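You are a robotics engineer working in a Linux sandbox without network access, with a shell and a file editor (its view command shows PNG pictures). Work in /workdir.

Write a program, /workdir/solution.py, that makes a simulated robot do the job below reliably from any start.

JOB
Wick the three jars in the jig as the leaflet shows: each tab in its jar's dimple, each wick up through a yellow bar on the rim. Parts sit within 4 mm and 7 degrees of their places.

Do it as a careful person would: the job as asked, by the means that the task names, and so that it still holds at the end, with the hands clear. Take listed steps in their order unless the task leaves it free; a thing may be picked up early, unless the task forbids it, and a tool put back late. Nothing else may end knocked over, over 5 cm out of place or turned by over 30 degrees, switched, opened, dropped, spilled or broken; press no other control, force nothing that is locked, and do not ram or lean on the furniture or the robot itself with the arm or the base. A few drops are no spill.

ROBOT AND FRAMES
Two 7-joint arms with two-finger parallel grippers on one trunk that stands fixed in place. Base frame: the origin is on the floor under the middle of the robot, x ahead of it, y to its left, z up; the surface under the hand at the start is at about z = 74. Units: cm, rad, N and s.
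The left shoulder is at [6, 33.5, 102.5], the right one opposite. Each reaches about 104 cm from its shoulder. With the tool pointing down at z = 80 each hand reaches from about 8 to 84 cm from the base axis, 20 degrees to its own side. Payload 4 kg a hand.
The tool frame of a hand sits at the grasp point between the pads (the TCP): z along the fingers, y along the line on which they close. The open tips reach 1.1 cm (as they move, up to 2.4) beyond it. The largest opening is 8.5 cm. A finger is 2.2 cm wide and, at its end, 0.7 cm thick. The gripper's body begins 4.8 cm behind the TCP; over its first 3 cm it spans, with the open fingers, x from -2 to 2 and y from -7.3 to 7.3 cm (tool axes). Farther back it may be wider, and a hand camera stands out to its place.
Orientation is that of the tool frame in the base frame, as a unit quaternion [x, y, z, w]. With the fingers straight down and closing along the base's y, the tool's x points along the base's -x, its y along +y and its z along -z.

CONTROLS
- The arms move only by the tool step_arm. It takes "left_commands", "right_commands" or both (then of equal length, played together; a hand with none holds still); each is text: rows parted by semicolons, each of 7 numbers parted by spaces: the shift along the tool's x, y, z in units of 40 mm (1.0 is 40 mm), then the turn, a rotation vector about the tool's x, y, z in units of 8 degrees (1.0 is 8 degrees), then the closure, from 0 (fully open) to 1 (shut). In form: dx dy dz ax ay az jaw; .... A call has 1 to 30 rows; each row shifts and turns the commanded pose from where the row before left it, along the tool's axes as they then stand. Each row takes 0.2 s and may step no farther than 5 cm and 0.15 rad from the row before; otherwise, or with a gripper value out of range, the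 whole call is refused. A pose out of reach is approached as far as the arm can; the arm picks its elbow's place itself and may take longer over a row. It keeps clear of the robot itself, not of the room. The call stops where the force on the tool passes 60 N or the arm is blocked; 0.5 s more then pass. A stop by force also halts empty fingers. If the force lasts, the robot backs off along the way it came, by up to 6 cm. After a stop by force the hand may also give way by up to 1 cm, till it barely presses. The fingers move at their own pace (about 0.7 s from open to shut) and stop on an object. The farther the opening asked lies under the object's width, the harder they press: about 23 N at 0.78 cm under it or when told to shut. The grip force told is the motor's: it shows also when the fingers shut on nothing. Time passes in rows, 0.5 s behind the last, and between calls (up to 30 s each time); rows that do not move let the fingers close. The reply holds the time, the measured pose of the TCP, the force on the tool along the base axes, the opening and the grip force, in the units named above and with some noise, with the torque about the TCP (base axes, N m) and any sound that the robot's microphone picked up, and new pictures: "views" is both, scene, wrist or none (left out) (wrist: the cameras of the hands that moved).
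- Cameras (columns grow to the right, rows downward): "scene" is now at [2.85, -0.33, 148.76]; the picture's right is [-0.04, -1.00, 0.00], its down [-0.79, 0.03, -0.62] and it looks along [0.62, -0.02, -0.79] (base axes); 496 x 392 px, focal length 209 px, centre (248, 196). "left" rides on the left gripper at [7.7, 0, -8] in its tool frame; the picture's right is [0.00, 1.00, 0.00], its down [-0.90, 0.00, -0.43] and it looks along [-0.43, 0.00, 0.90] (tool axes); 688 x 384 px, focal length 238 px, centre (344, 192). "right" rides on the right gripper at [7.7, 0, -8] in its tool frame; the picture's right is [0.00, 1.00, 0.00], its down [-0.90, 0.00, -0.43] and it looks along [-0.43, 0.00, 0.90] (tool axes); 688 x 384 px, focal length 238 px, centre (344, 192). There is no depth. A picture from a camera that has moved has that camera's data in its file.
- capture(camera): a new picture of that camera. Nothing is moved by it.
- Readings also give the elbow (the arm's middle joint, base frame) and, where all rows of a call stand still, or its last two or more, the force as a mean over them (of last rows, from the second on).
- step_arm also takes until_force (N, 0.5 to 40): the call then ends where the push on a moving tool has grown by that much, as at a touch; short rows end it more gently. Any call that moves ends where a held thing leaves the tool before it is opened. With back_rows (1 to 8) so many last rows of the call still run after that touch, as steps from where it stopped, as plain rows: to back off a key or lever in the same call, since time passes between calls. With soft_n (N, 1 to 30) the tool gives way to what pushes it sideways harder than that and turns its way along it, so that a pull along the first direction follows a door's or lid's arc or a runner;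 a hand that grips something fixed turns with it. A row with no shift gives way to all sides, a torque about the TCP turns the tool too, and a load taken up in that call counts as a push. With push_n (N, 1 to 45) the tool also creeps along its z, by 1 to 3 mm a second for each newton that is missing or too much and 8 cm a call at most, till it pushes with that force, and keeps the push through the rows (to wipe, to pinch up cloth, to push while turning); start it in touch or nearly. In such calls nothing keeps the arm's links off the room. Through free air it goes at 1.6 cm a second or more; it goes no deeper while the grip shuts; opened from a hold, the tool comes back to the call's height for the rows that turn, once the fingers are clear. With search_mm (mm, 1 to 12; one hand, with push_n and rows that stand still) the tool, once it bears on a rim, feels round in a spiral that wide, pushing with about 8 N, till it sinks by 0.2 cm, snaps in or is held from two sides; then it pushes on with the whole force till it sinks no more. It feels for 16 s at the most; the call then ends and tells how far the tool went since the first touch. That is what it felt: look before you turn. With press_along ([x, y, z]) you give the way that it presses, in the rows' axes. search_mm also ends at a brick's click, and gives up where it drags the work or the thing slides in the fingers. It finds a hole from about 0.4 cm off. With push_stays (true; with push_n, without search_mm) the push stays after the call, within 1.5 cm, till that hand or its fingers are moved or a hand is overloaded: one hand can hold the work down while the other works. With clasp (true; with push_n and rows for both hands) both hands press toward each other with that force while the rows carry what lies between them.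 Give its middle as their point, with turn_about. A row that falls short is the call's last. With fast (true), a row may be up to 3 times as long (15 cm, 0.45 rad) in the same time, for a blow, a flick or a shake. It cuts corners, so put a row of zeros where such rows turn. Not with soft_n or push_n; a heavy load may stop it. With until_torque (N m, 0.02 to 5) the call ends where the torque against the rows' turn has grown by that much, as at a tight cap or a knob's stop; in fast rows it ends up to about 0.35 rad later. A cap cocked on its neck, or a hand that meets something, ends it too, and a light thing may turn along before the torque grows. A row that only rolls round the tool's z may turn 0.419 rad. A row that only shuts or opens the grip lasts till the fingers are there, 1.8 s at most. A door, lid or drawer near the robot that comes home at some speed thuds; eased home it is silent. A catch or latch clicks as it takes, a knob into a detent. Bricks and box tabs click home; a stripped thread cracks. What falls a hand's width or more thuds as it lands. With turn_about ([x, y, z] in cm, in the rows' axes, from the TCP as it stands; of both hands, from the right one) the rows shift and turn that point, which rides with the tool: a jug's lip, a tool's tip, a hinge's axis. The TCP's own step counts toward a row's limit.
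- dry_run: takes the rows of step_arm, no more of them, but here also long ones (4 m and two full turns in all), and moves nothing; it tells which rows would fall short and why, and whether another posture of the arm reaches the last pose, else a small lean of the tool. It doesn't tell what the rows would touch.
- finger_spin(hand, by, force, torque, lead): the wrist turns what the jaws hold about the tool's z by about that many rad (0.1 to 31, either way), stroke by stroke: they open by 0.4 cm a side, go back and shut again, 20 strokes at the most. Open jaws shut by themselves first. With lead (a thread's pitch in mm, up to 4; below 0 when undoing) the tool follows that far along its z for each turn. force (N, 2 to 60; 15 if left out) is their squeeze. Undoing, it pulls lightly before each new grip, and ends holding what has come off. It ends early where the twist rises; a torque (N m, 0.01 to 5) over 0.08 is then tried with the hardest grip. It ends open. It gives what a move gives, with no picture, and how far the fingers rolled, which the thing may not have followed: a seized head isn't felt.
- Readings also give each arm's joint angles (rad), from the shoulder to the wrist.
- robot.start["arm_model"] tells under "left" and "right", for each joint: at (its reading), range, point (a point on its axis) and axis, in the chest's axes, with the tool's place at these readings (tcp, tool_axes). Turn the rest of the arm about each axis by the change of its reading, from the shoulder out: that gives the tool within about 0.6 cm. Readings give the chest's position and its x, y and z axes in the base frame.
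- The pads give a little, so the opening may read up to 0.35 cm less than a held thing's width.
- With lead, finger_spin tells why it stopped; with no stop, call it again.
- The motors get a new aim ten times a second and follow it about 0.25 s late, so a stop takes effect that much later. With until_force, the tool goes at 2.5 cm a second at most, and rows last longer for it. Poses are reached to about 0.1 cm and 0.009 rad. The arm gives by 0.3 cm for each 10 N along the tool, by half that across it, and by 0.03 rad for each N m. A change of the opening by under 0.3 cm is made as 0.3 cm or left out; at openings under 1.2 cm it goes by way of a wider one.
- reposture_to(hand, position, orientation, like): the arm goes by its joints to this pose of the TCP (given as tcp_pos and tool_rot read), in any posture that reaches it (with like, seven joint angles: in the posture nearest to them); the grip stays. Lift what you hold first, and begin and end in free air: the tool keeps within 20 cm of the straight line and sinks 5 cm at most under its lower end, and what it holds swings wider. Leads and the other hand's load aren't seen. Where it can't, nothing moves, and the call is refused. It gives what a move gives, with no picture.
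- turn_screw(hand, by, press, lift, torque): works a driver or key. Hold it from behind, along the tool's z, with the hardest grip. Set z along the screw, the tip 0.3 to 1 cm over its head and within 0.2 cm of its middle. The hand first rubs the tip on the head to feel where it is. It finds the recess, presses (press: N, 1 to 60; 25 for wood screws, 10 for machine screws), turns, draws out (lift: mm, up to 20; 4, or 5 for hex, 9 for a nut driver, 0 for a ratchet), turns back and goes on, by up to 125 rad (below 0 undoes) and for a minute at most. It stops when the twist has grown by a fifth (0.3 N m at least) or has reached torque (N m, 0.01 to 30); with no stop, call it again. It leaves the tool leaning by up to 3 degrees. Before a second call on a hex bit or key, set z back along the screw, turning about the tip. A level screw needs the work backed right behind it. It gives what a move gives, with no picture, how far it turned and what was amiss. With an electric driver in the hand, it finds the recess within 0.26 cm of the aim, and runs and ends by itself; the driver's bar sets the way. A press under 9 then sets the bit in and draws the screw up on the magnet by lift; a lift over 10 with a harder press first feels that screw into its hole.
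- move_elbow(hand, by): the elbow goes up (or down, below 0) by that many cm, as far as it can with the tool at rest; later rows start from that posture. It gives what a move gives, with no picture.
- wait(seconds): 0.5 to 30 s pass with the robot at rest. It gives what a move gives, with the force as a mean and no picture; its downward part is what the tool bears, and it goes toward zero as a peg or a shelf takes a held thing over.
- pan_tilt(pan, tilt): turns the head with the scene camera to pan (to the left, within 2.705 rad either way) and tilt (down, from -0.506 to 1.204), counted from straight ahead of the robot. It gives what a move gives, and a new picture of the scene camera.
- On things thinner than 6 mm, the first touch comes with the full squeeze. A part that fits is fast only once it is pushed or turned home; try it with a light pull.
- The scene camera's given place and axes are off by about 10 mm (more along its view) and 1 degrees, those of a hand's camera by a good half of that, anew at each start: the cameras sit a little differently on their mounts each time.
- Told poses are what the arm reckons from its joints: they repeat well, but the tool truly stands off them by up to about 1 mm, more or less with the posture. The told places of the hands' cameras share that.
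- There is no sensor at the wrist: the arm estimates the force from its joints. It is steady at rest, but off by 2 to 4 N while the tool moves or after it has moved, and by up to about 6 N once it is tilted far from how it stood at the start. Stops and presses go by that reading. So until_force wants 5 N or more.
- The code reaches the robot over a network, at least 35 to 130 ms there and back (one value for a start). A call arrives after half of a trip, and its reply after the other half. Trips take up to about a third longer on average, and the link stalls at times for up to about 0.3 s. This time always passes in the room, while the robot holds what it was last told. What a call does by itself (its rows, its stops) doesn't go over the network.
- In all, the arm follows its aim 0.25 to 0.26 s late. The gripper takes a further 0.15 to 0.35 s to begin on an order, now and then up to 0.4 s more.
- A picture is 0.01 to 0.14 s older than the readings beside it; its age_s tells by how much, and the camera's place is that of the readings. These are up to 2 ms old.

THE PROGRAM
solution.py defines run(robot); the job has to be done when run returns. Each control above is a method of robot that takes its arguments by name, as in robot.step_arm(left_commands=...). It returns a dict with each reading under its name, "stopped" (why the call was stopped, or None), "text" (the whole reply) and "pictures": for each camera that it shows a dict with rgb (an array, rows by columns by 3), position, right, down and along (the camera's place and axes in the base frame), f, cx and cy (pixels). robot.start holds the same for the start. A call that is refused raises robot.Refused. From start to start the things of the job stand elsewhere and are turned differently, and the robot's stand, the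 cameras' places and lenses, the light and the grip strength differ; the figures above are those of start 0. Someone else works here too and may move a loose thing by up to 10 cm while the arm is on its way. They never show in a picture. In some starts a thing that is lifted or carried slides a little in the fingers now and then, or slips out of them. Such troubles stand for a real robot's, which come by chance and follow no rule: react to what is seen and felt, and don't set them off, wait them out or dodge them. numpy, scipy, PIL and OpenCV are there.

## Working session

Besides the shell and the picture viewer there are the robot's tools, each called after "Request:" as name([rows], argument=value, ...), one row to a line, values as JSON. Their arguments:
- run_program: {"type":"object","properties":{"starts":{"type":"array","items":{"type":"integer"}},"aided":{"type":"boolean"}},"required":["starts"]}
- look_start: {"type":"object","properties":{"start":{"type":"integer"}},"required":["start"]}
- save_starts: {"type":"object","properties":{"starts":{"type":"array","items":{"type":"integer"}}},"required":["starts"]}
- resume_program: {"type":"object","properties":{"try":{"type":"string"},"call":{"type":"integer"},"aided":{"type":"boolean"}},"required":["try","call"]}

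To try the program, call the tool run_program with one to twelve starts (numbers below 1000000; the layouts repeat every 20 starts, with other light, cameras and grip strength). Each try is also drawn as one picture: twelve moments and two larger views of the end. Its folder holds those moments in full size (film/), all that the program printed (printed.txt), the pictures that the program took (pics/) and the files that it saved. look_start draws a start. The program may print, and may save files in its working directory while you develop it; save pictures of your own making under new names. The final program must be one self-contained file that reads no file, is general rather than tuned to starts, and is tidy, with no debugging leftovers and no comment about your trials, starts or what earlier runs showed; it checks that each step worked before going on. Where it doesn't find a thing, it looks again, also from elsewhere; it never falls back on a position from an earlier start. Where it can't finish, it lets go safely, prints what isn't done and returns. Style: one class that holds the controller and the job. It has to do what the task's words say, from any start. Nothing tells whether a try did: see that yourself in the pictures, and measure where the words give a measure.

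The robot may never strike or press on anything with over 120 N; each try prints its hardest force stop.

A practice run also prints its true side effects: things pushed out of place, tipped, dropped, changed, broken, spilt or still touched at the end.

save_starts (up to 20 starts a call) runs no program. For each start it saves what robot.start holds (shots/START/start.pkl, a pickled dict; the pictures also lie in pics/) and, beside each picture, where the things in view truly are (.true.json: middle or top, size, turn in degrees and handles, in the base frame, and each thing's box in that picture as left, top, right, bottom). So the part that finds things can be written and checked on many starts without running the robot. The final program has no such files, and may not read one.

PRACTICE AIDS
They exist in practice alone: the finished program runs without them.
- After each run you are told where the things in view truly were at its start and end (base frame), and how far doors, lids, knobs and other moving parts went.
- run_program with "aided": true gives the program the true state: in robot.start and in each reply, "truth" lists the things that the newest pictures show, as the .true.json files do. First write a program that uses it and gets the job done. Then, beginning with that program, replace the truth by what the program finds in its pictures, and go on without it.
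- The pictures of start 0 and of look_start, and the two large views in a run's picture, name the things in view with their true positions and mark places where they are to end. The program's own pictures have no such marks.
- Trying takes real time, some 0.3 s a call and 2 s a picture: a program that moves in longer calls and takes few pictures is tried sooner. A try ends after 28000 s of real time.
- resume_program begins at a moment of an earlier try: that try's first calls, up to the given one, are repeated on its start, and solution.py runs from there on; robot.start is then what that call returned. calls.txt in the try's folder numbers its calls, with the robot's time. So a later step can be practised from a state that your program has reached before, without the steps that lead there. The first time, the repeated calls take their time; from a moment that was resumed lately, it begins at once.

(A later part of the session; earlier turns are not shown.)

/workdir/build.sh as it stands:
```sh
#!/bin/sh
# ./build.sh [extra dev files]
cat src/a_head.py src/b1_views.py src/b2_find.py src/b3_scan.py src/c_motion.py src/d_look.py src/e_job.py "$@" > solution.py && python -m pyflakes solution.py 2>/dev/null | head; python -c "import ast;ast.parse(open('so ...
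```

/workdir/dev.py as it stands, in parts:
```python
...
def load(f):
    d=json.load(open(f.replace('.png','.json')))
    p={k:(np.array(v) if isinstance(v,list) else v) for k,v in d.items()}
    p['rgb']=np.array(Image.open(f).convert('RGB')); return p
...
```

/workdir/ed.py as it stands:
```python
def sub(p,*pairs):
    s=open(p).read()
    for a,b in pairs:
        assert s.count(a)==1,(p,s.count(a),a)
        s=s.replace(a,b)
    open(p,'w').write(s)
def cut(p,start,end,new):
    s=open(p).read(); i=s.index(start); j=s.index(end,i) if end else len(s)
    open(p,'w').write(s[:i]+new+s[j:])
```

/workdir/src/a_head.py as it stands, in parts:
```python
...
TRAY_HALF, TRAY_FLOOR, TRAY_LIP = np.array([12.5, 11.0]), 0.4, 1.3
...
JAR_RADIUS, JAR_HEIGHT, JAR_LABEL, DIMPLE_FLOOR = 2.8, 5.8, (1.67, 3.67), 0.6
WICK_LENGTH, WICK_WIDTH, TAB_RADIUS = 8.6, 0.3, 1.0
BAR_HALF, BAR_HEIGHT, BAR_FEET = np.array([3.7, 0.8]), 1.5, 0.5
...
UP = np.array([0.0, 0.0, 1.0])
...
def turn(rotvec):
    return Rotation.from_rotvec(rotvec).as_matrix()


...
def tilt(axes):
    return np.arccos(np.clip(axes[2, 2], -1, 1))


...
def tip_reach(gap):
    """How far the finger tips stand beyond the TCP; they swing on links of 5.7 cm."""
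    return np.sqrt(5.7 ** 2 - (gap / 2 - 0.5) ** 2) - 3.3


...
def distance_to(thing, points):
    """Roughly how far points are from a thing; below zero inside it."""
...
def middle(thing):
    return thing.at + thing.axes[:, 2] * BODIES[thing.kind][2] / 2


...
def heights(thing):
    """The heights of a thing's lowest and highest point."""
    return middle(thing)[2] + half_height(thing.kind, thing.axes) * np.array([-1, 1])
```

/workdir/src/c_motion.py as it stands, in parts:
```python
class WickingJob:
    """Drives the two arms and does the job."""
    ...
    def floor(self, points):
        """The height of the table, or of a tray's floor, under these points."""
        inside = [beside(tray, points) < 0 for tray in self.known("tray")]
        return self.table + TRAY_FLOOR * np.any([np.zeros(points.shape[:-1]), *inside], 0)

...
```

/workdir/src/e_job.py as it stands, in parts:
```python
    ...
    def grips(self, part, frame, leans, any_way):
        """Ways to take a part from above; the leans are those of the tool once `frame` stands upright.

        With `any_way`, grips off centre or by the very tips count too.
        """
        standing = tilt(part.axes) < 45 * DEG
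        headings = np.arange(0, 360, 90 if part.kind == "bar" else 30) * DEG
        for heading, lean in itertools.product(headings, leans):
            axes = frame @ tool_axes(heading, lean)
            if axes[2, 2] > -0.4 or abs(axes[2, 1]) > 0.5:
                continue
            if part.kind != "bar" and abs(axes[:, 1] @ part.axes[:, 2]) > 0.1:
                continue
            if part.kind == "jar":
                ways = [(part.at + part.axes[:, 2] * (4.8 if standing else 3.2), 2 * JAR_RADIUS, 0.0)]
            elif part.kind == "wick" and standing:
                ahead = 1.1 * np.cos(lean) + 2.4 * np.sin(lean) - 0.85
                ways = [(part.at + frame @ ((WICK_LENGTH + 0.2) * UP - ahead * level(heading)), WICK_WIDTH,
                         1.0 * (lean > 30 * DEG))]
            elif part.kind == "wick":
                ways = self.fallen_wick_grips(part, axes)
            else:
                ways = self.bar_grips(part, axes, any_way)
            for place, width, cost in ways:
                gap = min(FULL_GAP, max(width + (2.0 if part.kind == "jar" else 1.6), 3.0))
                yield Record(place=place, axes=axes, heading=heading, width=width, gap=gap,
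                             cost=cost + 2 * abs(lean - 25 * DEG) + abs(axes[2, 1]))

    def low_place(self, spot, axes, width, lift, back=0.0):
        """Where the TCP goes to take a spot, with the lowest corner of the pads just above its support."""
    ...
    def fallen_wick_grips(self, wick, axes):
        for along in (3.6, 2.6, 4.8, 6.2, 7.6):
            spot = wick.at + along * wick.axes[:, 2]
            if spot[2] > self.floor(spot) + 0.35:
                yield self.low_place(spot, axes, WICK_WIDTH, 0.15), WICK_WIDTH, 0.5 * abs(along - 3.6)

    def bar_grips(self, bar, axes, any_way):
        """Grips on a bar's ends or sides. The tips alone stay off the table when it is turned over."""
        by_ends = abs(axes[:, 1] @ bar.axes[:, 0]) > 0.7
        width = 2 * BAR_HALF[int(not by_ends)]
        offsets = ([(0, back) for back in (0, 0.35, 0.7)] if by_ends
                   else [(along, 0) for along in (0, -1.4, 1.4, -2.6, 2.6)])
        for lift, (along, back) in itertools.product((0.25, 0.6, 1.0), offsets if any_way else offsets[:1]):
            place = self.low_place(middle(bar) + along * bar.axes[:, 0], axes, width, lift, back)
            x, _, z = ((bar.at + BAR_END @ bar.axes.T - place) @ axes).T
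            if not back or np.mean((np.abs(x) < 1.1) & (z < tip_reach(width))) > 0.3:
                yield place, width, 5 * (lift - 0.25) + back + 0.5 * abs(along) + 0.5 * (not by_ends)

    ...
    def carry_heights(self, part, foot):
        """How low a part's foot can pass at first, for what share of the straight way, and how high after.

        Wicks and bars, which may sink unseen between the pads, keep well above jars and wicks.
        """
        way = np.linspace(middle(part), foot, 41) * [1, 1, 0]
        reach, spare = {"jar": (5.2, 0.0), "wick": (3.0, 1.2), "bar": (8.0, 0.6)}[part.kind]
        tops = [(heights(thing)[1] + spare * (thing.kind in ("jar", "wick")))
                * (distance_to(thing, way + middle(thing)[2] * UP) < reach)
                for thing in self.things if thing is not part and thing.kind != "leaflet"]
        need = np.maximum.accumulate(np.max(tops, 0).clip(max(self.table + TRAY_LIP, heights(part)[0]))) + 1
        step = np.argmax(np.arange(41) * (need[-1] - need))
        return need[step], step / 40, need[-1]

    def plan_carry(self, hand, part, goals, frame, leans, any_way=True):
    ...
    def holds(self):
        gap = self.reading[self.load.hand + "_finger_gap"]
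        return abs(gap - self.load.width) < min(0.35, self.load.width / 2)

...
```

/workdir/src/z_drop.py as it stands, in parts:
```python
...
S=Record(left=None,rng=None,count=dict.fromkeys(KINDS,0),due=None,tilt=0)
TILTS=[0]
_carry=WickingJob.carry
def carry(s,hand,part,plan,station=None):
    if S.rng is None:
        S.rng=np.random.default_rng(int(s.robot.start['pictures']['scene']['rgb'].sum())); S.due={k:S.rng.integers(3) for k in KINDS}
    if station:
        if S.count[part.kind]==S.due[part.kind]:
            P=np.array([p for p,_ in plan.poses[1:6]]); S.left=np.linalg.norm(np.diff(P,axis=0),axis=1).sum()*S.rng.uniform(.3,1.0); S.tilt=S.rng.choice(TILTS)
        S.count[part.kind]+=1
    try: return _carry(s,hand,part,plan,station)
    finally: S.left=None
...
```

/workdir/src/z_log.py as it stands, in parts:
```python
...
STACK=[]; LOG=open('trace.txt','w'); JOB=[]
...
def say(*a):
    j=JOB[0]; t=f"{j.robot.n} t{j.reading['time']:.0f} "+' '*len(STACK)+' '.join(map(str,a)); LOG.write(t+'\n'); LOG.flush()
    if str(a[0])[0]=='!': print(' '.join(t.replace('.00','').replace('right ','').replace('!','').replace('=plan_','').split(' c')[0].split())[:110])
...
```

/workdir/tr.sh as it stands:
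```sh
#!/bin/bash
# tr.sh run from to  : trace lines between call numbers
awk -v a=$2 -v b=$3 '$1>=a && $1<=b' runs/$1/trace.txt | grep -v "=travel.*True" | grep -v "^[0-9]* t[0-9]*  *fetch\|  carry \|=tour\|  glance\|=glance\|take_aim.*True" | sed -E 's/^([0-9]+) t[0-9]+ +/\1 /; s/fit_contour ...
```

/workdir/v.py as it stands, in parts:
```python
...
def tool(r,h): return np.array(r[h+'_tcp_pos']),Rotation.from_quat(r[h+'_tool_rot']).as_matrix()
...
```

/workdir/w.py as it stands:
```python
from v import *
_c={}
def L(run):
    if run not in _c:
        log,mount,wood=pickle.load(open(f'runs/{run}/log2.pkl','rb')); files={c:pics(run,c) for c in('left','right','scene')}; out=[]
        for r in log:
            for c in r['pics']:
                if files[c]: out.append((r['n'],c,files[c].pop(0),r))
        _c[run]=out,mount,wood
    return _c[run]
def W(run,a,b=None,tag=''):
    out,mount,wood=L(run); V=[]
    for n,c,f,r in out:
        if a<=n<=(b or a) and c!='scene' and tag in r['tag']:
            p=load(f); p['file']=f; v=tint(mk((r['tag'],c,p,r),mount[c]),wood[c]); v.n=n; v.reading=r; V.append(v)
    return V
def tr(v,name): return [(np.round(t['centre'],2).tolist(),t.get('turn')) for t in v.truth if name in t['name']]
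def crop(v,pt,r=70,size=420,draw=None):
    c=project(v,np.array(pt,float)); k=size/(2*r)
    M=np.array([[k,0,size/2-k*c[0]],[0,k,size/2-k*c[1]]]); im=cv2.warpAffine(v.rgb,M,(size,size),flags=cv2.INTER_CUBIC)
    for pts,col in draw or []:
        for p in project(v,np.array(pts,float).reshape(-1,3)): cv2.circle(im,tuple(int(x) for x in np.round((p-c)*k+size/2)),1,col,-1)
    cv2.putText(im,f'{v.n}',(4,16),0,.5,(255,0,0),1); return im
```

View /workdir/m.png

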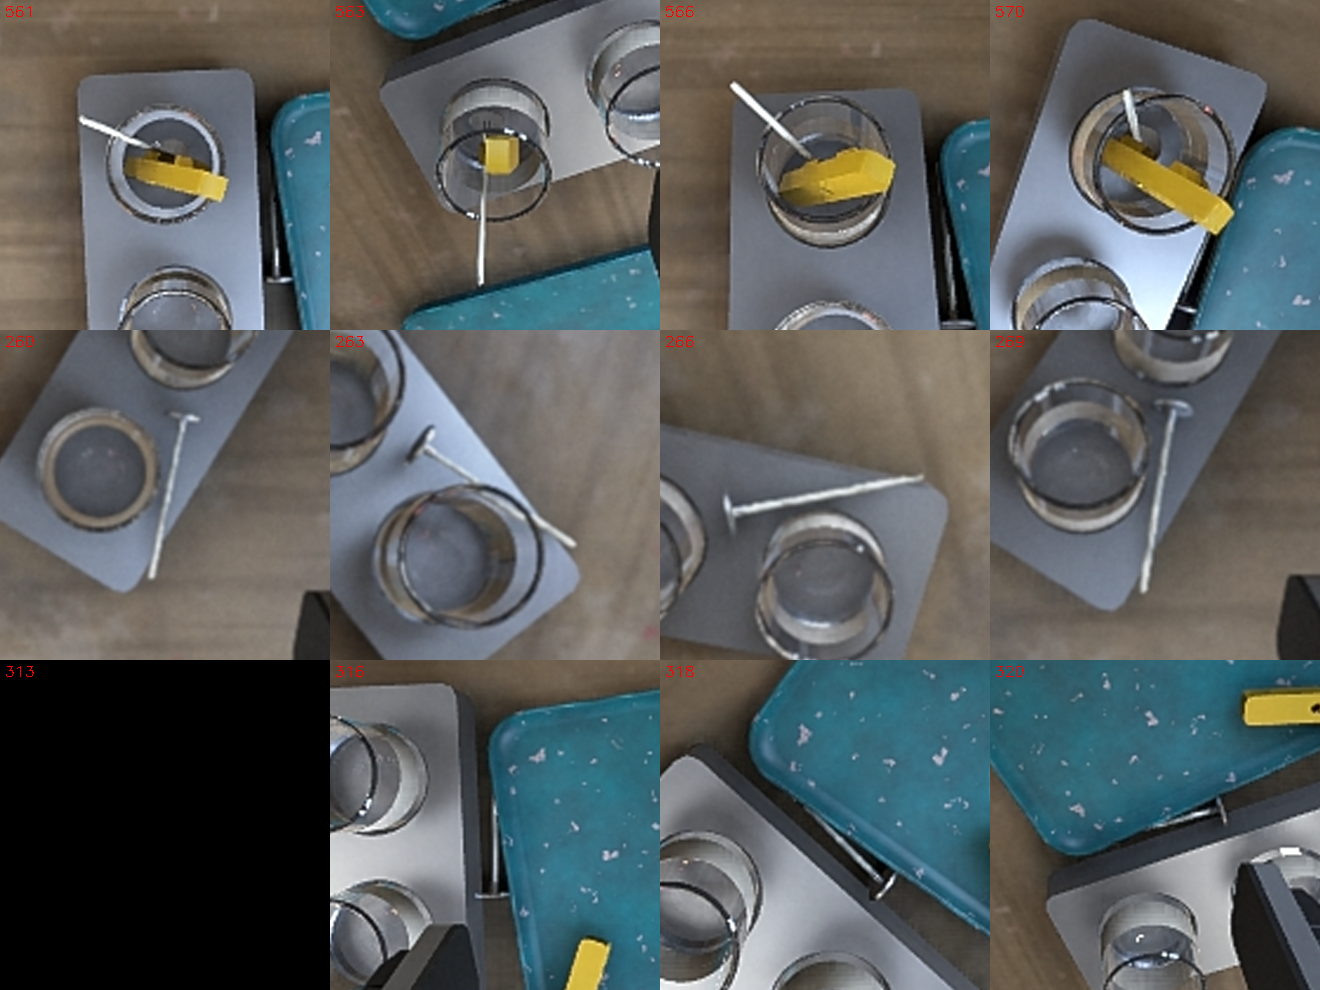

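```bash
cd /workdir && python t31.py '009_*' '011_*' '018_*' '019_*' '023_*' '024_*' '025_*' 2>&1 | cut -c1-200 | awk '{print}' | grep -c . ; sed -n 20,40p t31.py; for r in runs/0{09,11,18,19,23,24,25}_*; do awk -v r=${r#runs/} '/ fetch (left|right)/{k=substr($5,1,3)} /=fetch True/{n[k]++; f=$1} /left the tool|hangs_true R False|=lower_into False/{print r,k,$1-f,$3,$4,$5,$6,$7,$8} END{for(x in n) print "N",x,n[x]}' $r/trace.txt; done > slips.txt; grep -v ^N slips.txt; awk '/^N/{s[$2]+=$3} END{for(k in s) print k,s[k]}' slips.txt
```

```text
43
            t=min(T,key=lambda t:np.linalg.norm(A.T@(t['centre']-p)-cur['rel'])); d=A@(A.T@(t['centre']-p)-cur['rel'])
            cur['out'].append((r['time']-cur['t'],d[2],np.linalg.norm(d[:2]),t['tilt']))
    print(run[5:],' | '.join(f"{c['name'].split()[1]}{c['n']} "+' '.join(f'{a:.0f}s:{b:.1f}/{x:.1f}/{t}' for a,b,x,t in c['out']) for c in rows if c['out'] and c['tilt']<10 and max(max(abs(o[1]),o[2],o[3]/10) for o in c['out'])>.25))
009_start17 wic 28 =lower_into False    
009_start5 jar 3 !STOP step_arm stopped in row 10
009_start5 wic 1 !STOP step_arm stopped in row 3
009_start6 bar 30 =lower_into False    
009_start7 jar 28 =lower_into False    
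009_start7 jar 28 =lower_into False    
009_start7 jar 28 =lower_into False    
009_start7 jar 28 =lower_into False    
009_start7 jar 28 =lower_into False    
009_start7 jar 28 =lower_into False    
009_start7 jar 28 =lower_into False    
009_start7 jar 28 =lower_into False    
009_start7 jar 28 =lower_into False    
009_start7 jar 28 =lower_into False    
009_start7 jar 28 =lower_into False    
009_start7 jar 28 =lower_into False    
009_start7 jar 28 =lower_into False    
009_start7 jar 28 =lower_into False    
009_start7 jar 28 =lower_into False    
009_start7 jar 28 =lower_into False    
009_start7 jar 28 =lower_into False    
009_start7 jar 28 =lower_into False    
009_start7 jar 28 =lower_into False    
009_start7 jar 28 =lower_into False    
009_start8 bar 30 =lower_into False    
009_start8 bar 30 =lower_into False    
011_start12 jar 6 !=lower_into False    
011_start15 jar 6 !=lower_into False    
011_start19 bar 25 =lower_into False    
011_start5 jar 6 !=lower_into False    
011_start6 wic 2 !STOP step_arm stopped in row 1
018_start12 jar 10 !=hangs_true R False   
023_start123 jar 2 !=hangs_true R False   
024_start124 jar 13 !=hangs_true R False   
024_start130 jar 6 !=hangs_true R False   
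024_start130 jar 10 !=hangs_true R False   
024_start131 wic 1 !STOP step_arm stopped in row 4
025_start132 wic 9 !=lower_into False    
025_start134 wic 1 !STOP step_arm stopped in row 5
jar 155
wic 134
bar 137
```

```bash
cd /workdir && cat t40.py | head -50; python - <<'E'
from w import *
V=W('026_start152',256,285,'tour'); print([t for t in V[0].truth if 'wick' in t['name']][:1])
V=W('025_start132',274,286,''); 
ims=[]
for v in V:
    T=[t for t in v.truth if t['name']=='tabbed wick' and t['tilt']>60]
    if T and 'fetch' in v.reading['tag']: ims.append(crop(v,(49.8,-15.4,75),45,400))
V=W('026_start159',342,352,'fetch')
ims+=[crop(v,(50.87,-15.47,75),45,400) for v in V]
cv2.imwrite('m.png',np.hstack(ims[1:3]+ims[-2:])[...,::-1])
E
```

```text
# can a part that landed near the jig be taken at all?
from pl import *
import sys
kind=sys.argv[1]; N=int(sys.argv[2]); hand=HAND_FOR[kind]; rng=np.random.default_rng(1); res=[]; t0=time.time()
def body(p):
    if kind=='bar': P=np.array([(x,y,z) for x in np.linspace(-3.7,3.7,9) for y in(-.8,.8) for z in(.5,1.5)])
    elif kind=='wick': P=np.concatenate([line((0,0,0),(0,0,8.6),12)[0],circle(1,0,8)[0]])
    else: P=np.concatenate([circle(2.8,z,12)[0] for z in(0,2.9,5.8)])
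    return p.at+P@p.axes.T
for n in (0,1,4,9,11,12,17,19):
    j=job(n,KINDS.index(kind)); part=j.loose(kind)[0]
    for s,p in list(zip(j.stations,j.loose(kind)[1:]))[:1]: p.at=j.seat(kind,s); p.axes=j.jig.axes@spin(np.pi/2); s.parts[kind]=p
    k=0
    while k<N:
        loc=np.array([rng.uniform(-13,13),SIDE[hand]*rng.uniform(5,13),0]); c=j.jig.at+j.jig.axes@loc; yaw=rng.uniform(0,2*np.pi)
        if kind=='bar': A=spin(yaw)@turn([rng.integers(4)*np.pi/2,0,0])
        elif kind=='wick': A=spin(yaw)@turn([0,96.6*DEG,0])
        else: A=spin(yaw)@turn([0,rng.integers(2)*np.pi/2,0])
        part.axes=A; part.at=c+UP*(j.floor(c)-74+(0.5 if kind=='wick' else half_height(kind,A)))-A[:,2]*BODIES[kind][2]/2
        if min(distance_to(t,body(part)).min() for t in j.things if t is not part)<0.05 or np.ptp(j.floor(body(part)))>0: continue
        k+=1; t1=time.time()
        frame=spin(bearing(A[:,2 if abs(A[2,2])<.7 else 1]))
        goals=[(s,y,0.) for s in j.free_spots(hand,part)[:2] for y in np.arange(0,360,45)*DEG]
        if len(sys.argv)>3: plan=j.plan_freeing(hand,part)
        else: plan=j.plan_carry(hand,part,goals,frame if tilt(A)>.1 else A,np.arange(-55,80,10)*DEG)
        extra=''
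        if plan is None:
            nd=j.plan_nudging(hand,part)
            if nd:
                sh=nd.poses[2][0]-nd.poses[1][0]; part.at=part.at+sh-unit(sh); goals=[(s,y,0.) for s in j.free_spots(hand,part)[:2] for y in np.arange(0,360,45)*DEG]
                extra=f'nudge {sh.round(1)} -> '+str(j.plan_carry(hand,part,goals,frame if tilt(A)>.1 else A,np.arange(-55,80,10)*DEG) is not None); part.at=part.at-sh+unit(sh)
        res.append(plan is not None or 'True' in extra)
        if plan is None: print(n,loc[:2].round(1),'yaw rel',round(np.degrees(wrap(bearing(A[:,0 if kind=='bar' else 2])-bearing(j.jig.axes[:,0]),np.pi))),'t',round(tilt(A)/DEG),'lip',round(float(min(distance_to(t,body(part)).min() for t in j.known('tray'))),1),'jig',round(float(distance_to(j.jig,body(part)).min()),1),f'{time.time()-t1:.0f}s',extra)
print(kind,np.mean(res),len(res),time.time()-t0)
[{'name': 'tabbed wick', 'centre': [48.0, -4.9, 77.1], 'size': [2.0, 2.0, 8.6], 'yaw': -103.0, 'tilt': 96, 'foot_top_z': [75.4, 78.8]}]
```

View /workdir/m.png

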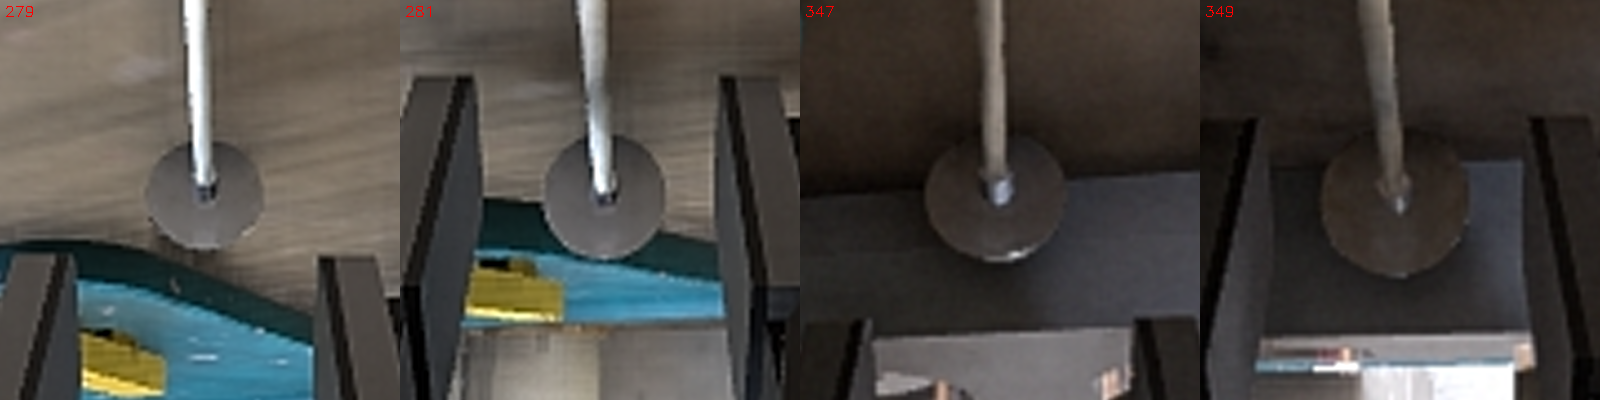

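```bash
cd /workdir && cp -r src old/src_ctx6a && python - <<'E'
from ed import *
sub('src/a_head.py',('WICK_LENGTH, WICK_WIDTH, TAB_RADIUS = 8.6, 0.3, 1.0','WICK_LENGTH, WICK_WIDTH, TAB_RADIUS, TAB_THICKNESS = 8.6, 0.3, 1.0, 0.1'))
sub('src/e_job.py',('''            if part.kind != "bar" and abs(axes[:, 1] @ part.axes[:, 2]) > 0.1:
                continue
            if part.kind == "jar":
''','''            endwise = abs(axes[:, 1] @ part.axes[:, 2])
            if part.kind == "wick" and endwise > 0.97:
                ways = self.tab_grips(part, axes)
            elif part.kind != "bar" and endwise > 0.1:
                continue
            elif part.kind == "jar":
'''),
('''    def bar_grips(self''','''    def tab_grips(self, wick, axes):
        """Grips on the faces of a lying wick's tab, with the tips just above the stick."""
        for aside in (0.0, -0.7, 0.7):
            place = wick.at + axes @ [aside, 0.0, -tip_reach(TAB_THICKNESS) - 0.45]
            yield place, TAB_THICKNESS, 2.0 + abs(aside)

    def bar_grips(self'''),
('''        Wicks and bars, which may sink unseen between the pads, keep well above jars and wicks.
        """
        way = np.linspace(middle(part), foot, 41) * [1, 1, 0]
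        reach, spare = {"jar": (5.2, 0.0), "wick": (3.0, 1.2), "bar": (8.0, 0.6)}[part.kind]
        tops = [(heights(thing)[1] + spare * (thing.kind in ("jar", "wick")))
                * (distance_to(thing, way + middle(thing)[2] * UP) < reach)
                for thing in self.things if thing is not part and thing.kind != "leaflet"]
        need = np.maximum.accumulate(np.max(tops, 0).clip(max(self.table + TRAY_LIP, heights(part)[0]))) + 1
        step = np.argmax(np.arange(41) * (need[-1] - need))
        return need[step], step / 40, need[-1]
''','''        Wicks and bars may sink unseen between the pads, so they keep that much above everything.
        """
        way = np.linspace(middle(part), foot, 41) * [1, 1, 0]
        reach, margin = {"jar": (5.2, 1.0), "wick": (3.0 + 3.5 * np.sin(tilt(part.axes)), 2.2),
                         "bar": (8.0, 1.5)}[part.kind]
        tops = [heights(thing)[1] * (distance_to(thing, way + middle(thing)[2] * UP) < reach)
                for thing in self.things if thing is not part and thing.kind != "leaflet"]
        need = np.maximum.accumulate(np.max(tops, 0).clip(max(self.table + TRAY_LIP, heights(part)[0])))
        step = np.argmax(np.arange(41) * (need[-1] - need))
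        return need[step] + margin, step / 40, need[-1] + margin
'''),
('''        return abs(gap - self.load.width) < min(0.35, self.load.width / 2)''','''        return max(0.2 * self.load.width, self.load.width - 0.35) < gap < self.load.width + 0.35'''))
E
./build.sh; grep -n "import\|solution" pl.py | head; time python t40.py wick 5
```

```text
1746 solution.py
2:import pickle,json,glob,time,numpy as np
17 [ 8.5 -5.5] yaw rel 3 t 97 lip 13.9 jig 0.1 1s 
wick 0.975 40 67.08410716056824
real	1m7.331s
user	1m7.475s
sys	0m0.052s
```

```bash
cd /workdir && cat pl.py | head -40; python - <<'E'
import pickle,glob,numpy as np
g=[]
for f in glob.glob('runs/02[2-6]_*/log2.pkl'):
    for r in pickle.load(open(f,'rb'))[0]:
        for h in('left','right'):
            if r[h+'_finger_gap']<.5: g.append(r[h+'_finger_gap'])
print(np.unique(np.round(g,2),return_counts=True))
E
grep -h -o "finger_gap[^,]*" runs/022_start108/calls.txt | head -3; head -c 600 runs/022_start108/calls.txt
```

```text
# offline planner harness: job(n) = WickingJob with the true layout of start n
import pickle,json,glob,time,numpy as np
exec(''.join(open(f'src/{f}.py').read() for f in 'a_head b1_views b2_find b3_scan c_motion d_look e_job'.split()))
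def truth(n):
    out=[]
    for f in glob.glob(f'shots/{n}/**/*.true.json',recursive=True):
        d=json.load(open(f)); d=d if isinstance(d,list) else [v for v in d.values() if isinstance(v,list)][0]
        for t in d:
            c=t.get('centre') or t.get('middle')
            if all(t['name']!=u['name'] or np.linalg.norm(np.subtract(c,u['centre']))>.5 for u in out): out.append(dict(t,centre=c))
    return out
def job(n,stage=0):
    j=WickingJob(Record(start=pickle.load(open(f'shots/{n}/start.pkl','rb')))); K={'candle jar':'jar','tabbed wick':'wick','centring bar':'bar','jar jig':'jig','jar tray':'tray','wick tray':'tray'}
    for t in truth(n):
        c=np.array(t['centre']); A=spin(t['yaw']*DEG)
        if t['name'] in K:
            k=K[t['name']]
            if t['tilt']>45: A=spin(np.pi/2)@turn([-np.pi/2,0,0]); A=A if A[0,2]<0 else spin(np.pi)@A
            if k=='jig': A=spin(wrap(t['yaw']*DEG,np.pi))
            p=j.note(k,c-A[:,2]*BODIES[k][2]/2,A)
            if k=='jig': j.jig=p
            if t['name']=='wick tray': j.right_limit=c[1]-31
        else: A=spin((t['yaw']+90)*DEG); j.note('leaflet',c*[1,1,0]+74*UP-10.1*A[:,0],A)
    for k in KINDS[:stage]:
        for s,p in zip(j.stations,j.known(k)): p.at=j.seat(k,s); p.axes=np.eye(3); s.parts[k]=p
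    j.reading=dict(j.reading)
    for h in HANDS:
        for _ in range(2):
            pl=j.home(h,18. if h=='left' else 4.)
            if pl: j.reading[h+'_joint angles']=pl.posture
    return j
def desc(x):
    if x is None: return None
    g=x.grip; b=x.poses[-1][1]; return f'w{g.width} A{bearing(np.cross(UP,g.axes[:,1]))/DEG:.0f} l{np.arctan2(g.axes[2,0],-g.axes[2,2])/DEG:.0f} B{bearing(np.cross(UP,b[:,1]))/DEG:.0f} l{np.arctan2(b[2,0],-b[2,2])/DEG:.0f} to{np.round(x.foot[:2])} c{x.cost:.1f}/{x.total:.1f}'
(array([0.27, 0.28, 0.29]), array([ 63,  64, 100]))
1 7.3 s reposture_to
2 8.1 s step_arm
3 17.8 s reposture_to
4 18.8 s step_arm
5 19.8 s step_arm
6 21.3 s reposture_to
7 22.4 s step_arm
8 26.1 s reposture_to
9 27.2 s step_arm
10 29.4 s reposture_to
11 30.4 s step_arm
12 35.6 s reposture_to
13 36.6 s step_arm
14 37.5 s step_arm
15 46.5 s reposture_to
16 47.5 s step_arm
17 58.1 s reposture_to
18 59.9 s step_arm
19 66.8 s step_arm
20 69.0 s step_arm
21 70.6 s step_arm
22 72.4 s step_arm
23 78.3 s reposture_to
24 79.3 s step_arm
25 84.3 s reposture_to
26 85.3 s step_arm
27 87.1 s reposture_to
28 88.1 s step_arm
29 94.7 s reposture_to
30 95.7 s st
```

```bash
cd /workdir && python - <<'E'
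s=open('src/z_drop.py').read()
s=s.replace("if S.count[part.kind]==S.due[part.kind]:","if part.kind=='wick' and S.count['wick']<6 and S.count['wick']%2==0:").replace("uniform(.3,1.0)","uniform(.35,.9)").replace("TILTS=[0]","TILTS=[0,23,-23]")
s+='''_sg=WickingJob.set_gap
def sg(s,h,g):
    r=_sg(s,h,g)
    if g<.05: say('!GAP' if not .25<r<.32 else 'gap',r)
    return r
WickingJob.set_gap=sg
'''
open('src/z_dropw.py','w').write(s)
E
./build.sh src/z_log.py src/z_dropw.py
```

```text
1850 solution.py
```

Request:
run_program(starts=[152,145,141], aided=true)

```text
start 152: the program ran to its end; ended at 1222 s after 653 calls; force stops 0; side effects: none; picture: runs/027_start152/film.png
truly, at the start (base frame, cm): jar jig middle [56.7, -6.0, 75.3], turned -32.0 degrees; candle jar middle [55.8, 28.0, 77.3], turned 149.0 degrees; tabbed wick middle [68.3, -25.0, 78.7], turned -90.0 degrees; centring bar middle [58.8, -25.5, 75.1], turned -5.0 degrees; candle jar middle [60.3, 36.2, 77.3], turned -96.0 degrees; tabbed wick middle [68.3, -32.0, 78.7], turned -90.0 degrees; centring bar middle [48.7, -31.5, 74.7], turned 65.0 degrees; candle jar middle [68.2, 29.3, 77.3], turned -96.0 degrees; tabbed wick middle [68.3, -39.0, 78.7], turned -90.0 degrees; centring bar middle [55.9, -33.0, 75.1], turned 93.0 degrees; wick tray middle [62.8, -32.0, 74.6], turned -90.0 degrees; jar tray middle [63.2, 30.3, 74.6], turned -96.0 degrees
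truly, at the end (base frame, cm): jar jig middle [56.7, -6.0, 75.3], turned -32.0 degrees; candle jar middle [64.0, -10.5, 78.1], turned 88.0 degrees; tabbed wick middle [49.5, -1.4, 80.1], turned -67.0 degrees; centring bar middle [49.4, -1.5, 81.3], turned 58.0 degrees; candle jar middle [49.5, -1.5, 78.1], turned -156.0 degrees; centring bar middle [56.7, -6.0, 81.3], turned 58.0 degrees; candle jar middle [56.8, -6.0, 78.1], turned -128.0 degrees; tabbed wick middle [56.8, -6.0, 80.1], turned -62.0 degrees; centring bar middle [64.1, -10.6, 81.3], turned 58.0 degrees; wick tray middle [62.8, -32.0, 74.6], turned -90.0 degrees; jar tray middle [63.2, 30.3, 74.6], turned -96.0 degrees
192 t301 DROP wick [59.87 -14.76 89.88] 23
195 t304 GAP 0.0
260 t432 DROP wick [58.92 -12.65 92.06] 23
263 t435 GAP 0.0
280 t490 SEEN wick [60.61 -20.29 75.62] t98 true [60.8, -20.3, 75.6] 82
313 t544 shifting wick[59.37 -24.36 76.24]t98y-107 plan(w0.3 A73 l25 B135 l25 to[45 -20 74]
323 t566 STOP step_arm stopped in row 8 (hand): the held thing left the tool; the
338 t603 SEEN wick [60.45 -20.51 75.66] t98 true [60.6, -20.5, 75.6] 81
345 t618 shifting wick[59.18 -24.57 76.24]t98y-107 plan(w0.3 A73 l25 B135 l25 to[45 -20 74]
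379 t704 righting wick[42.05 -17.26 75.24]t98y135 plan(w0.3 A-45 l-33 B-32 l65 to[41 -16 74]
388 t720 GAP 0.0
388 t720 =fetch False
410 t771 righting wick[41.70 -17.63 75.07]t96y138 plan(w0.3 A-42 l-31 B-32 l65 to[41 -16 74]
419 t787 GAP 0.0
419 t787 =fetch False
441 t840 righting wick[43.91 -15.39 75.08]t96y120 plan(w0.3 A-60 l-41 B-32 l55 to[45 -16 74]
486 t937 DROP wick [54.67 -12.17 87.52] 23
489 t941 GAP 0.0
571 t1084 =fetch False

start 145: the program ran to its end; ended at 1079 s after 587 calls; force stops 0; side effects: none; picture: runs/027_start145/film.png
truly, at the start (base frame, cm): jar jig middle [59.0, 4.3, 75.3], turned -177.0 degrees; candle jar middle [52.0, 31.8, 76.9], turned 149.0 degrees; tabbed wick middle [73.3, -20.0, 78.7], turned -90.0 degrees; centring bar middle [62.1, -17.5, 75.1], turned 153.0 degrees; candle jar middle [64.8, 29.8, 77.3], turned 77.0 degrees; tabbed wick middle [73.3, -27.0, 78.7], turned -90.0 degrees; centring bar middle [63.8, -27.0, 75.1], turned 3.0 degrees; candle jar middle [74.1, 30.1, 77.3], turned -89.0 degrees; tabbed wick middle [73.3, -34.0, 78.7], turned -90.0 degrees; centring bar middle [53.9, -27.3, 74.7], turned -132.0 degrees; wick tray middle [67.8, -27.0, 74.6], turned -90.0 degrees; jar tray middle [69.1, 30.5, 74.6], turned -89.0 degrees
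truly, at the end (base frame, cm): jar jig middle [59.0, 4.3, 75.3], turned -177.0 degrees; candle jar middle [50.6, 4.0, 78.1], turned 92.0 degrees; tabbed wick middle [59.2, 4.3, 80.1], turned -72.0 degrees; centring bar middle [50.4, 3.9, 81.3], turned -87.0 degrees; candle jar middle [59.1, 4.3, 78.1], turned 50.0 degrees; tabbed wick middle [50.5, 3.9, 80.1], turned -57.0 degrees; centring bar middle [67.6, 4.7, 81.3], turned 93.0 degrees; candle jar middle [67.6, 4.7, 78.1], turned -117.0 degrees; tabbed wick middle [67.6, 4.7, 80.1], turned 48.0 degrees; centring bar middle [59.2, 4.4, 81.3], turned -87.0 degrees; wick tray middle [67.8, -27.0, 74.6], turned -90.0 degrees; jar tray middle [69.1, 30.5, 74.6], turned -89.0 degrees
172 t277 DROP wick [56.83 -3.69 89.19] -23
175 t281 GAP 0.0
188 t303 REFUSED reposture_to it found no way there; nothing moved
188 t303 =travel R False
232 t371 DROP wick [68.87 -11.30 86.27] 0
235 t375 GAP 0.0
258 t421 =wick_is_seated slot-1 False
265 t432 righting wick[70.64 -16.46 75.75]t96y90 plan(w0.3 A-90 l-41 B-27 l55 to[49 -16 74]
280 t463 =wick_is_seated slot-1 False
287 t474 righting wick[70.50 -17.27 75.75]t96y91 plan(w0.3 A-89 l-41 B-87 l55 to[49 -16 74]
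321 t564 =wick_is_seated slot-1 False
354 t613 nudging wick[54.42 -3.38 74.98]t75y159 R[56.67 -3.51 77.27][43.17 -3.27 77.27]
356 t628 GAP 0.0
378 t688 =wick_is_seated slot-1 False
385 t699 righting wick[42.69 -1.64 75.05]t97y-11 plan(w0.3 A169 l-42 B153 l55 to[37 0 74]
419 t783 =wick_is_seated slot-1 False
438 t813 DROP wick [43.60 1.40 90.22] -23
441 t817 GAP 0.0
465 t881 =wick_is_seated slot-1 False

start 141: the program ran to its end; ended at 648 s after 395 calls; force stops 0; side effects: none; picture: runs/027_start141/film.png
truly, at the start (base frame, cm): jar jig middle [62.2, -9.3, 75.3], turned -36.0 degrees; candle jar middle [59.5, 17.1, 77.3], turned -94.0 degrees; tabbed wick middle [68.3, -30.0, 78.7], turned -90.0 degrees; centring bar middle [46.9, -28.1, 74.7], turned 67.0 degrees; candle jar middle [57.9, 25.5, 77.3], turned -50.0 degrees; tabbed wick middle [68.3, -37.0, 78.7], turned -90.0 degrees; centring bar middle [58.8, -37.0, 75.1], turned 3.0 degrees; candle jar middle [69.0, 22.0, 77.3], turned -94.0 degrees; tabbed wick middle [68.3, -44.0, 78.7], turned -90.0 degrees; centring bar middle [58.8, -43.5, 75.1], turned 7.0 degrees; jar tray middle [64.1, 22.8, 74.6], turned -94.0 degrees; wick tray middle [62.8, -37.0, 74.6], turned -90.0 degrees
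truly, at the end (base frame, cm): jar jig middle [62.2, -9.3, 75.3], turned -36.0 degrees; candle jar middle [69.2, -14.3, 78.1], turned 170.0 degrees; tabbed wick middle [55.4, -4.4, 80.1], turned 178.0 degrees; centring bar middle [55.5, -4.4, 81.3], turned 54.0 degrees; candle jar middle [55.4, -4.3, 78.1], turned -86.0 degrees; centring bar middle [62.3, -9.4, 81.3], turned 54.0 degrees; candle jar middle [62.2, -9.3, 78.1], turned -130.0 degrees; centring bar middle [69.1, -14.2, 81.3], turned 53.0 degrees; wick tray middle [62.8, -37.0, 74.6], turned -90.0 degrees; jar tray middle [64.1, 22.8, 74.6], turned -94.0 degrees
182 t286 DROP wick [56.77 -8.06 92.01] -23
185 t290 GAP 0.0
253 t420 DROP wick [68.05 -23.18 89.17] -23
256 t423 GAP 0.0
```

```bash
cd /workdir && python ok.py '027_*'; ./tr.sh 027_start152 378 392 170 | grep -v "travel\|tour"; ./tr.sh 027_start152 410 420 170 | grep -v "travel\|tour"; python - <<'E'
from w import *
V=W('027_start152',380,390,'fetch')+W('027_start152',411,420,'fetch')+W('027_start152',314,322,'fetch')
ims=[]
for v in V:
    t=min([t for t in v.truth if t['name']=='tabbed wick'],key=lambda t:np.linalg.norm(t['centre']-v.tool[0]))
    print(v.n,v.tool[0].round(2),t['centre'],t['tilt'],v.gap); ims.append(crop(v,t['centre'],110,330))
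cv2.imwrite('m.png',np.vstack([np.hstack(ims[i:i+3]) for i in (0,3,6)])[...,::-1])
E
```

```text
027_start141 jar xy0.12 z0.0 t0 | wick xy0.12 z0.0 t1 | bar xy0.20 z0.0 t0 y1 | 
027_start145 jar xy0.17 z0.0 t0 | wick xy0.20 z0.0 t1 | bar xy0.22 z0.0 t0 y0 | 
027_start152 jar xy0.10 z0.0 t0 | wick xy0.10 z0.0 t1 | bar xy0.21 z0.0 t0 y0 | 
379 =fc ([56.52 -6.03 74.00] <t0.0y-31.9> 0.61)
379 =fc ([63.78 -10.56 75.20] <t0.2y-61.5> 0.64)
379 =jar_is_seated slot1 True
379 =fc ([56.54 -6.09 75.20] <t0.2y-31.7> 0.62)
379 =fc ([56.59 -6.10 75.80] <t0.5y0.0> 0.66)
379 =wick_is_seated slot0 True
379 =fc ([49.37 -1.48 75.20] <t0.3y-61.5> 0.67)
379 =fc ([49.37 -1.48 75.80] <t0.5y-0.0> 0.65)
379 =wick_is_seated slot-1 True
379 =inspect True
379 tackle wick slot1
379 =plan_seating right wick[42.05 -17.26 75.24]t98y135 slot1 None
379 !=plan_righting right wick[42.05 -17.26 75.24]t98y135 plan(w0.3 A-45 l-33 B-32 l65 to[41.00 -16.00 74.00] c4.2/8.4)
381 =fc ([42.30 -17.40 75.24] <t97.6y134.5> 0.79)
384 =fc ([42.40 -17.54 75.24] <t97.6y134.5> 0.73)
386 =fc ([42.49 -17.65 75.24] <t97.6y134.9> 0.74)
388 !GAP 0.0
388 !=fetch False
388 put_down
391 search right wick [45.50 -20.67 74.67]
410 =fc ([56.53 -6.04 74.00] <t0.0y-31.9> 0.62)
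410 =fc ([63.75 -10.56 75.20] <t0.2y-61.6> 0.65)
410 =jar_is_seated slot1 True
410 =fc ([56.54 -6.08 75.20] <t0.2y-31.8> 0.61)
410 =fc ([56.55 -6.08 75.80] 0.65)
410 =wick_is_seated slot0 True
410 =fc ([49.38 -1.50 75.20] <t0.3y-61.6> 0.67)
410 =fc ([49.35 -1.59 75.80] <t0.8y0.0> 0.62)
410 =wick_is_seated slot-1 True
410 =inspect True
410 tackle wick slot1
410 =plan_seating right wick[41.70 -17.63 75.07]t96y138 slot1 None
410 !=plan_righting right wick[41.70 -17.63 75.07]t96y138 plan(w0.3 A-42 l-31 B-32 l65 to[41.00 -16.00 74.00] c4.5/8.6)
412 =fc ([41.88 -17.69 75.07] <t96.1y137.5> 0.78)
415 =fc ([41.89 -17.69 75.07] <t96.1y137.5> 0.75)
417 =fc ([41.88 -17.66 75.07] <t96.1y137.9> 0.73)
419 !GAP 0.0
419 !=fetch False
419 put_down
381 [ 46.9  -22.07  91.53] [45.2, -20.2, 74.5] 96 8.47
384 [ 47.14 -22.27  79.76] [45.2, -20.2, 74.5] 96 2.97
386 [ 47.19 -22.45  76.75] [45.2, -20.2, 74.5] 96 2.97
412 [ 46.8  -22.22  91.49] [45.0, -20.4, 74.5] 96 8.5
415 [ 46.93 -22.29  79.75] [45.0, -20.4, 74.5] 96 2.97
417 [ 46.93 -22.34  76.79] [45.0, -20.4, 74.5] 96 2.97
315 [ 59.96 -22.49  91.44] [60.8, -20.3, 75.6] 82 8.5
318 [ 59.93 -22.59  80.82] [60.8, -20.3, 75.6] 82 3.01
320 [ 60.02 -22.67  77.8 ] [60.8, -20.3, 75.6] 82 3.01
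```

View /workdir/m.png

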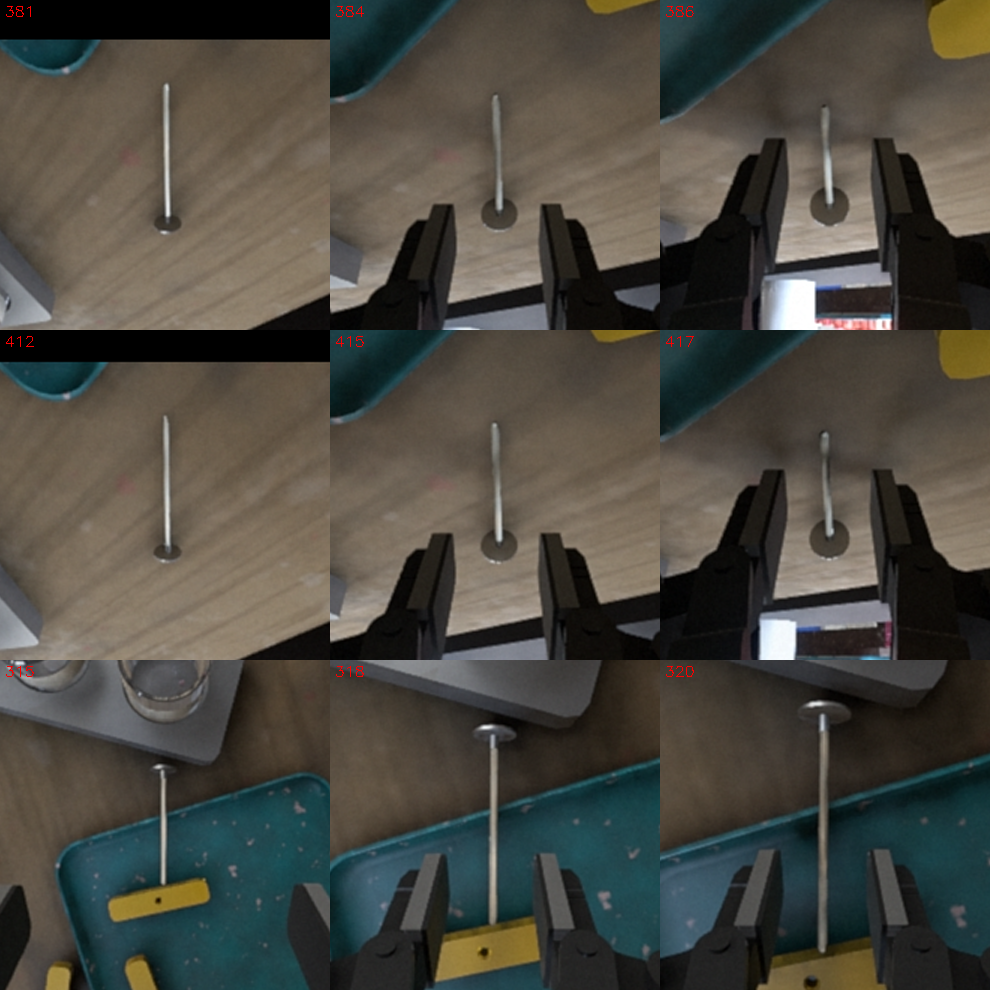

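```bash
cd /workdir && python - <<'E'
from ed import *
sub('src/e_job.py',('''            endwise = abs(axes[:, 1] @ part.axes[:, 2])
            if part.kind == "wick" and endwise > 0.97:
                ways = self.tab_grips(part, axes)
            elif part.kind != "bar" and endwise > 0.1:
''','''            endwise = axes[:, 1] @ part.axes[:, 2]
            if part.kind == "wick" and abs(endwise) > 0.9:
                axes = turn(np.sign(endwise) * np.cross(axes[:, 1], part.axes[:, 2])) @ axes
                ways = self.tab_grips(part, axes)
            elif part.kind != "bar" and abs(endwise) > 0.1:
'''),
('''        for along in (3.6, 2.6, 4.8, 6.2, 7.6):
            spot = wick.at + along * wick.axes[:, 2]
            if spot[2] > self.floor(spot) + 0.35:
                yield self.low_place(spot, axes, WICK_WIDTH, 0.15), WICK_WIDTH, 0.5 * abs(along - 3.6)
''','''        """Grips on the stick, best where it is well off the table."""
        for along in (3.6, 2.6, 4.2, 5.0, 6.2, 7.6):
            spot = wick.at + along * wick.axes[:, 2]
            off = spot[2] - self.floor(spot)
            if off > 0.4:
                yield (self.low_place(spot, axes, WICK_WIDTH, 0.08), WICK_WIDTH,
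                       0.5 * abs(along - 3.6) + 8 * max(0.0, 0.7 - off))
'''))
s=open('src/z_dropw.py').read().replace("TILTS=[0,23,-23]","TILTS=[23,30]").replace("uniform(.35,.9)","uniform(.5,.8)")
s+='''S.shifted=False
_pr=WickingJob.plan_righting
def pr(s,h,p): return None if p.kind=='wick' and 'plan_shifting' not in STACK and not S.shifted else _pr(s,h,p)
WickingJob.plan_righting=pr
_fg=WickingJob.fallen_wick_grips
WickingJob.fallen_wick_grips=lambda s,w,a:[] if STACK[-1]=='plan_shifting' else _fg(s,w,a)
_ps=WickingJob.plan_shifting
def ps(s,h,p):
    S.shifted=True; return _ps(s,h,p)
WickingJob.plan_shifting=ps
_li=WickingJob.lower_into
def li(s,st): S.shifted=False; return _li(s,st)
WickingJob.lower_into=li
'''
open('src/z_tab.py','w').write(s)
E
./build.sh src/z_log.py src/z_tab.py; grep -n "above = \|room >= \|room < " src/*.py
```

```text
1867 solution.py
src/c_motion.py:112:        above = (hull[..., 2] - self.floor(hull)) * np.where(shape[:, 2] > -2, 4.0, 0.5)
src/e_job.py:77:            if room >= 0.15:
src/e_job.py:111:            if room < 0.15 or fall > (0.35 if tilt(frame.T @ part.axes) < 45 * DEG else 0.7):
src/e_job.py:363:            above = down + UP * (self.carry_heights(part, spot)[2] - self.table + sag)
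```

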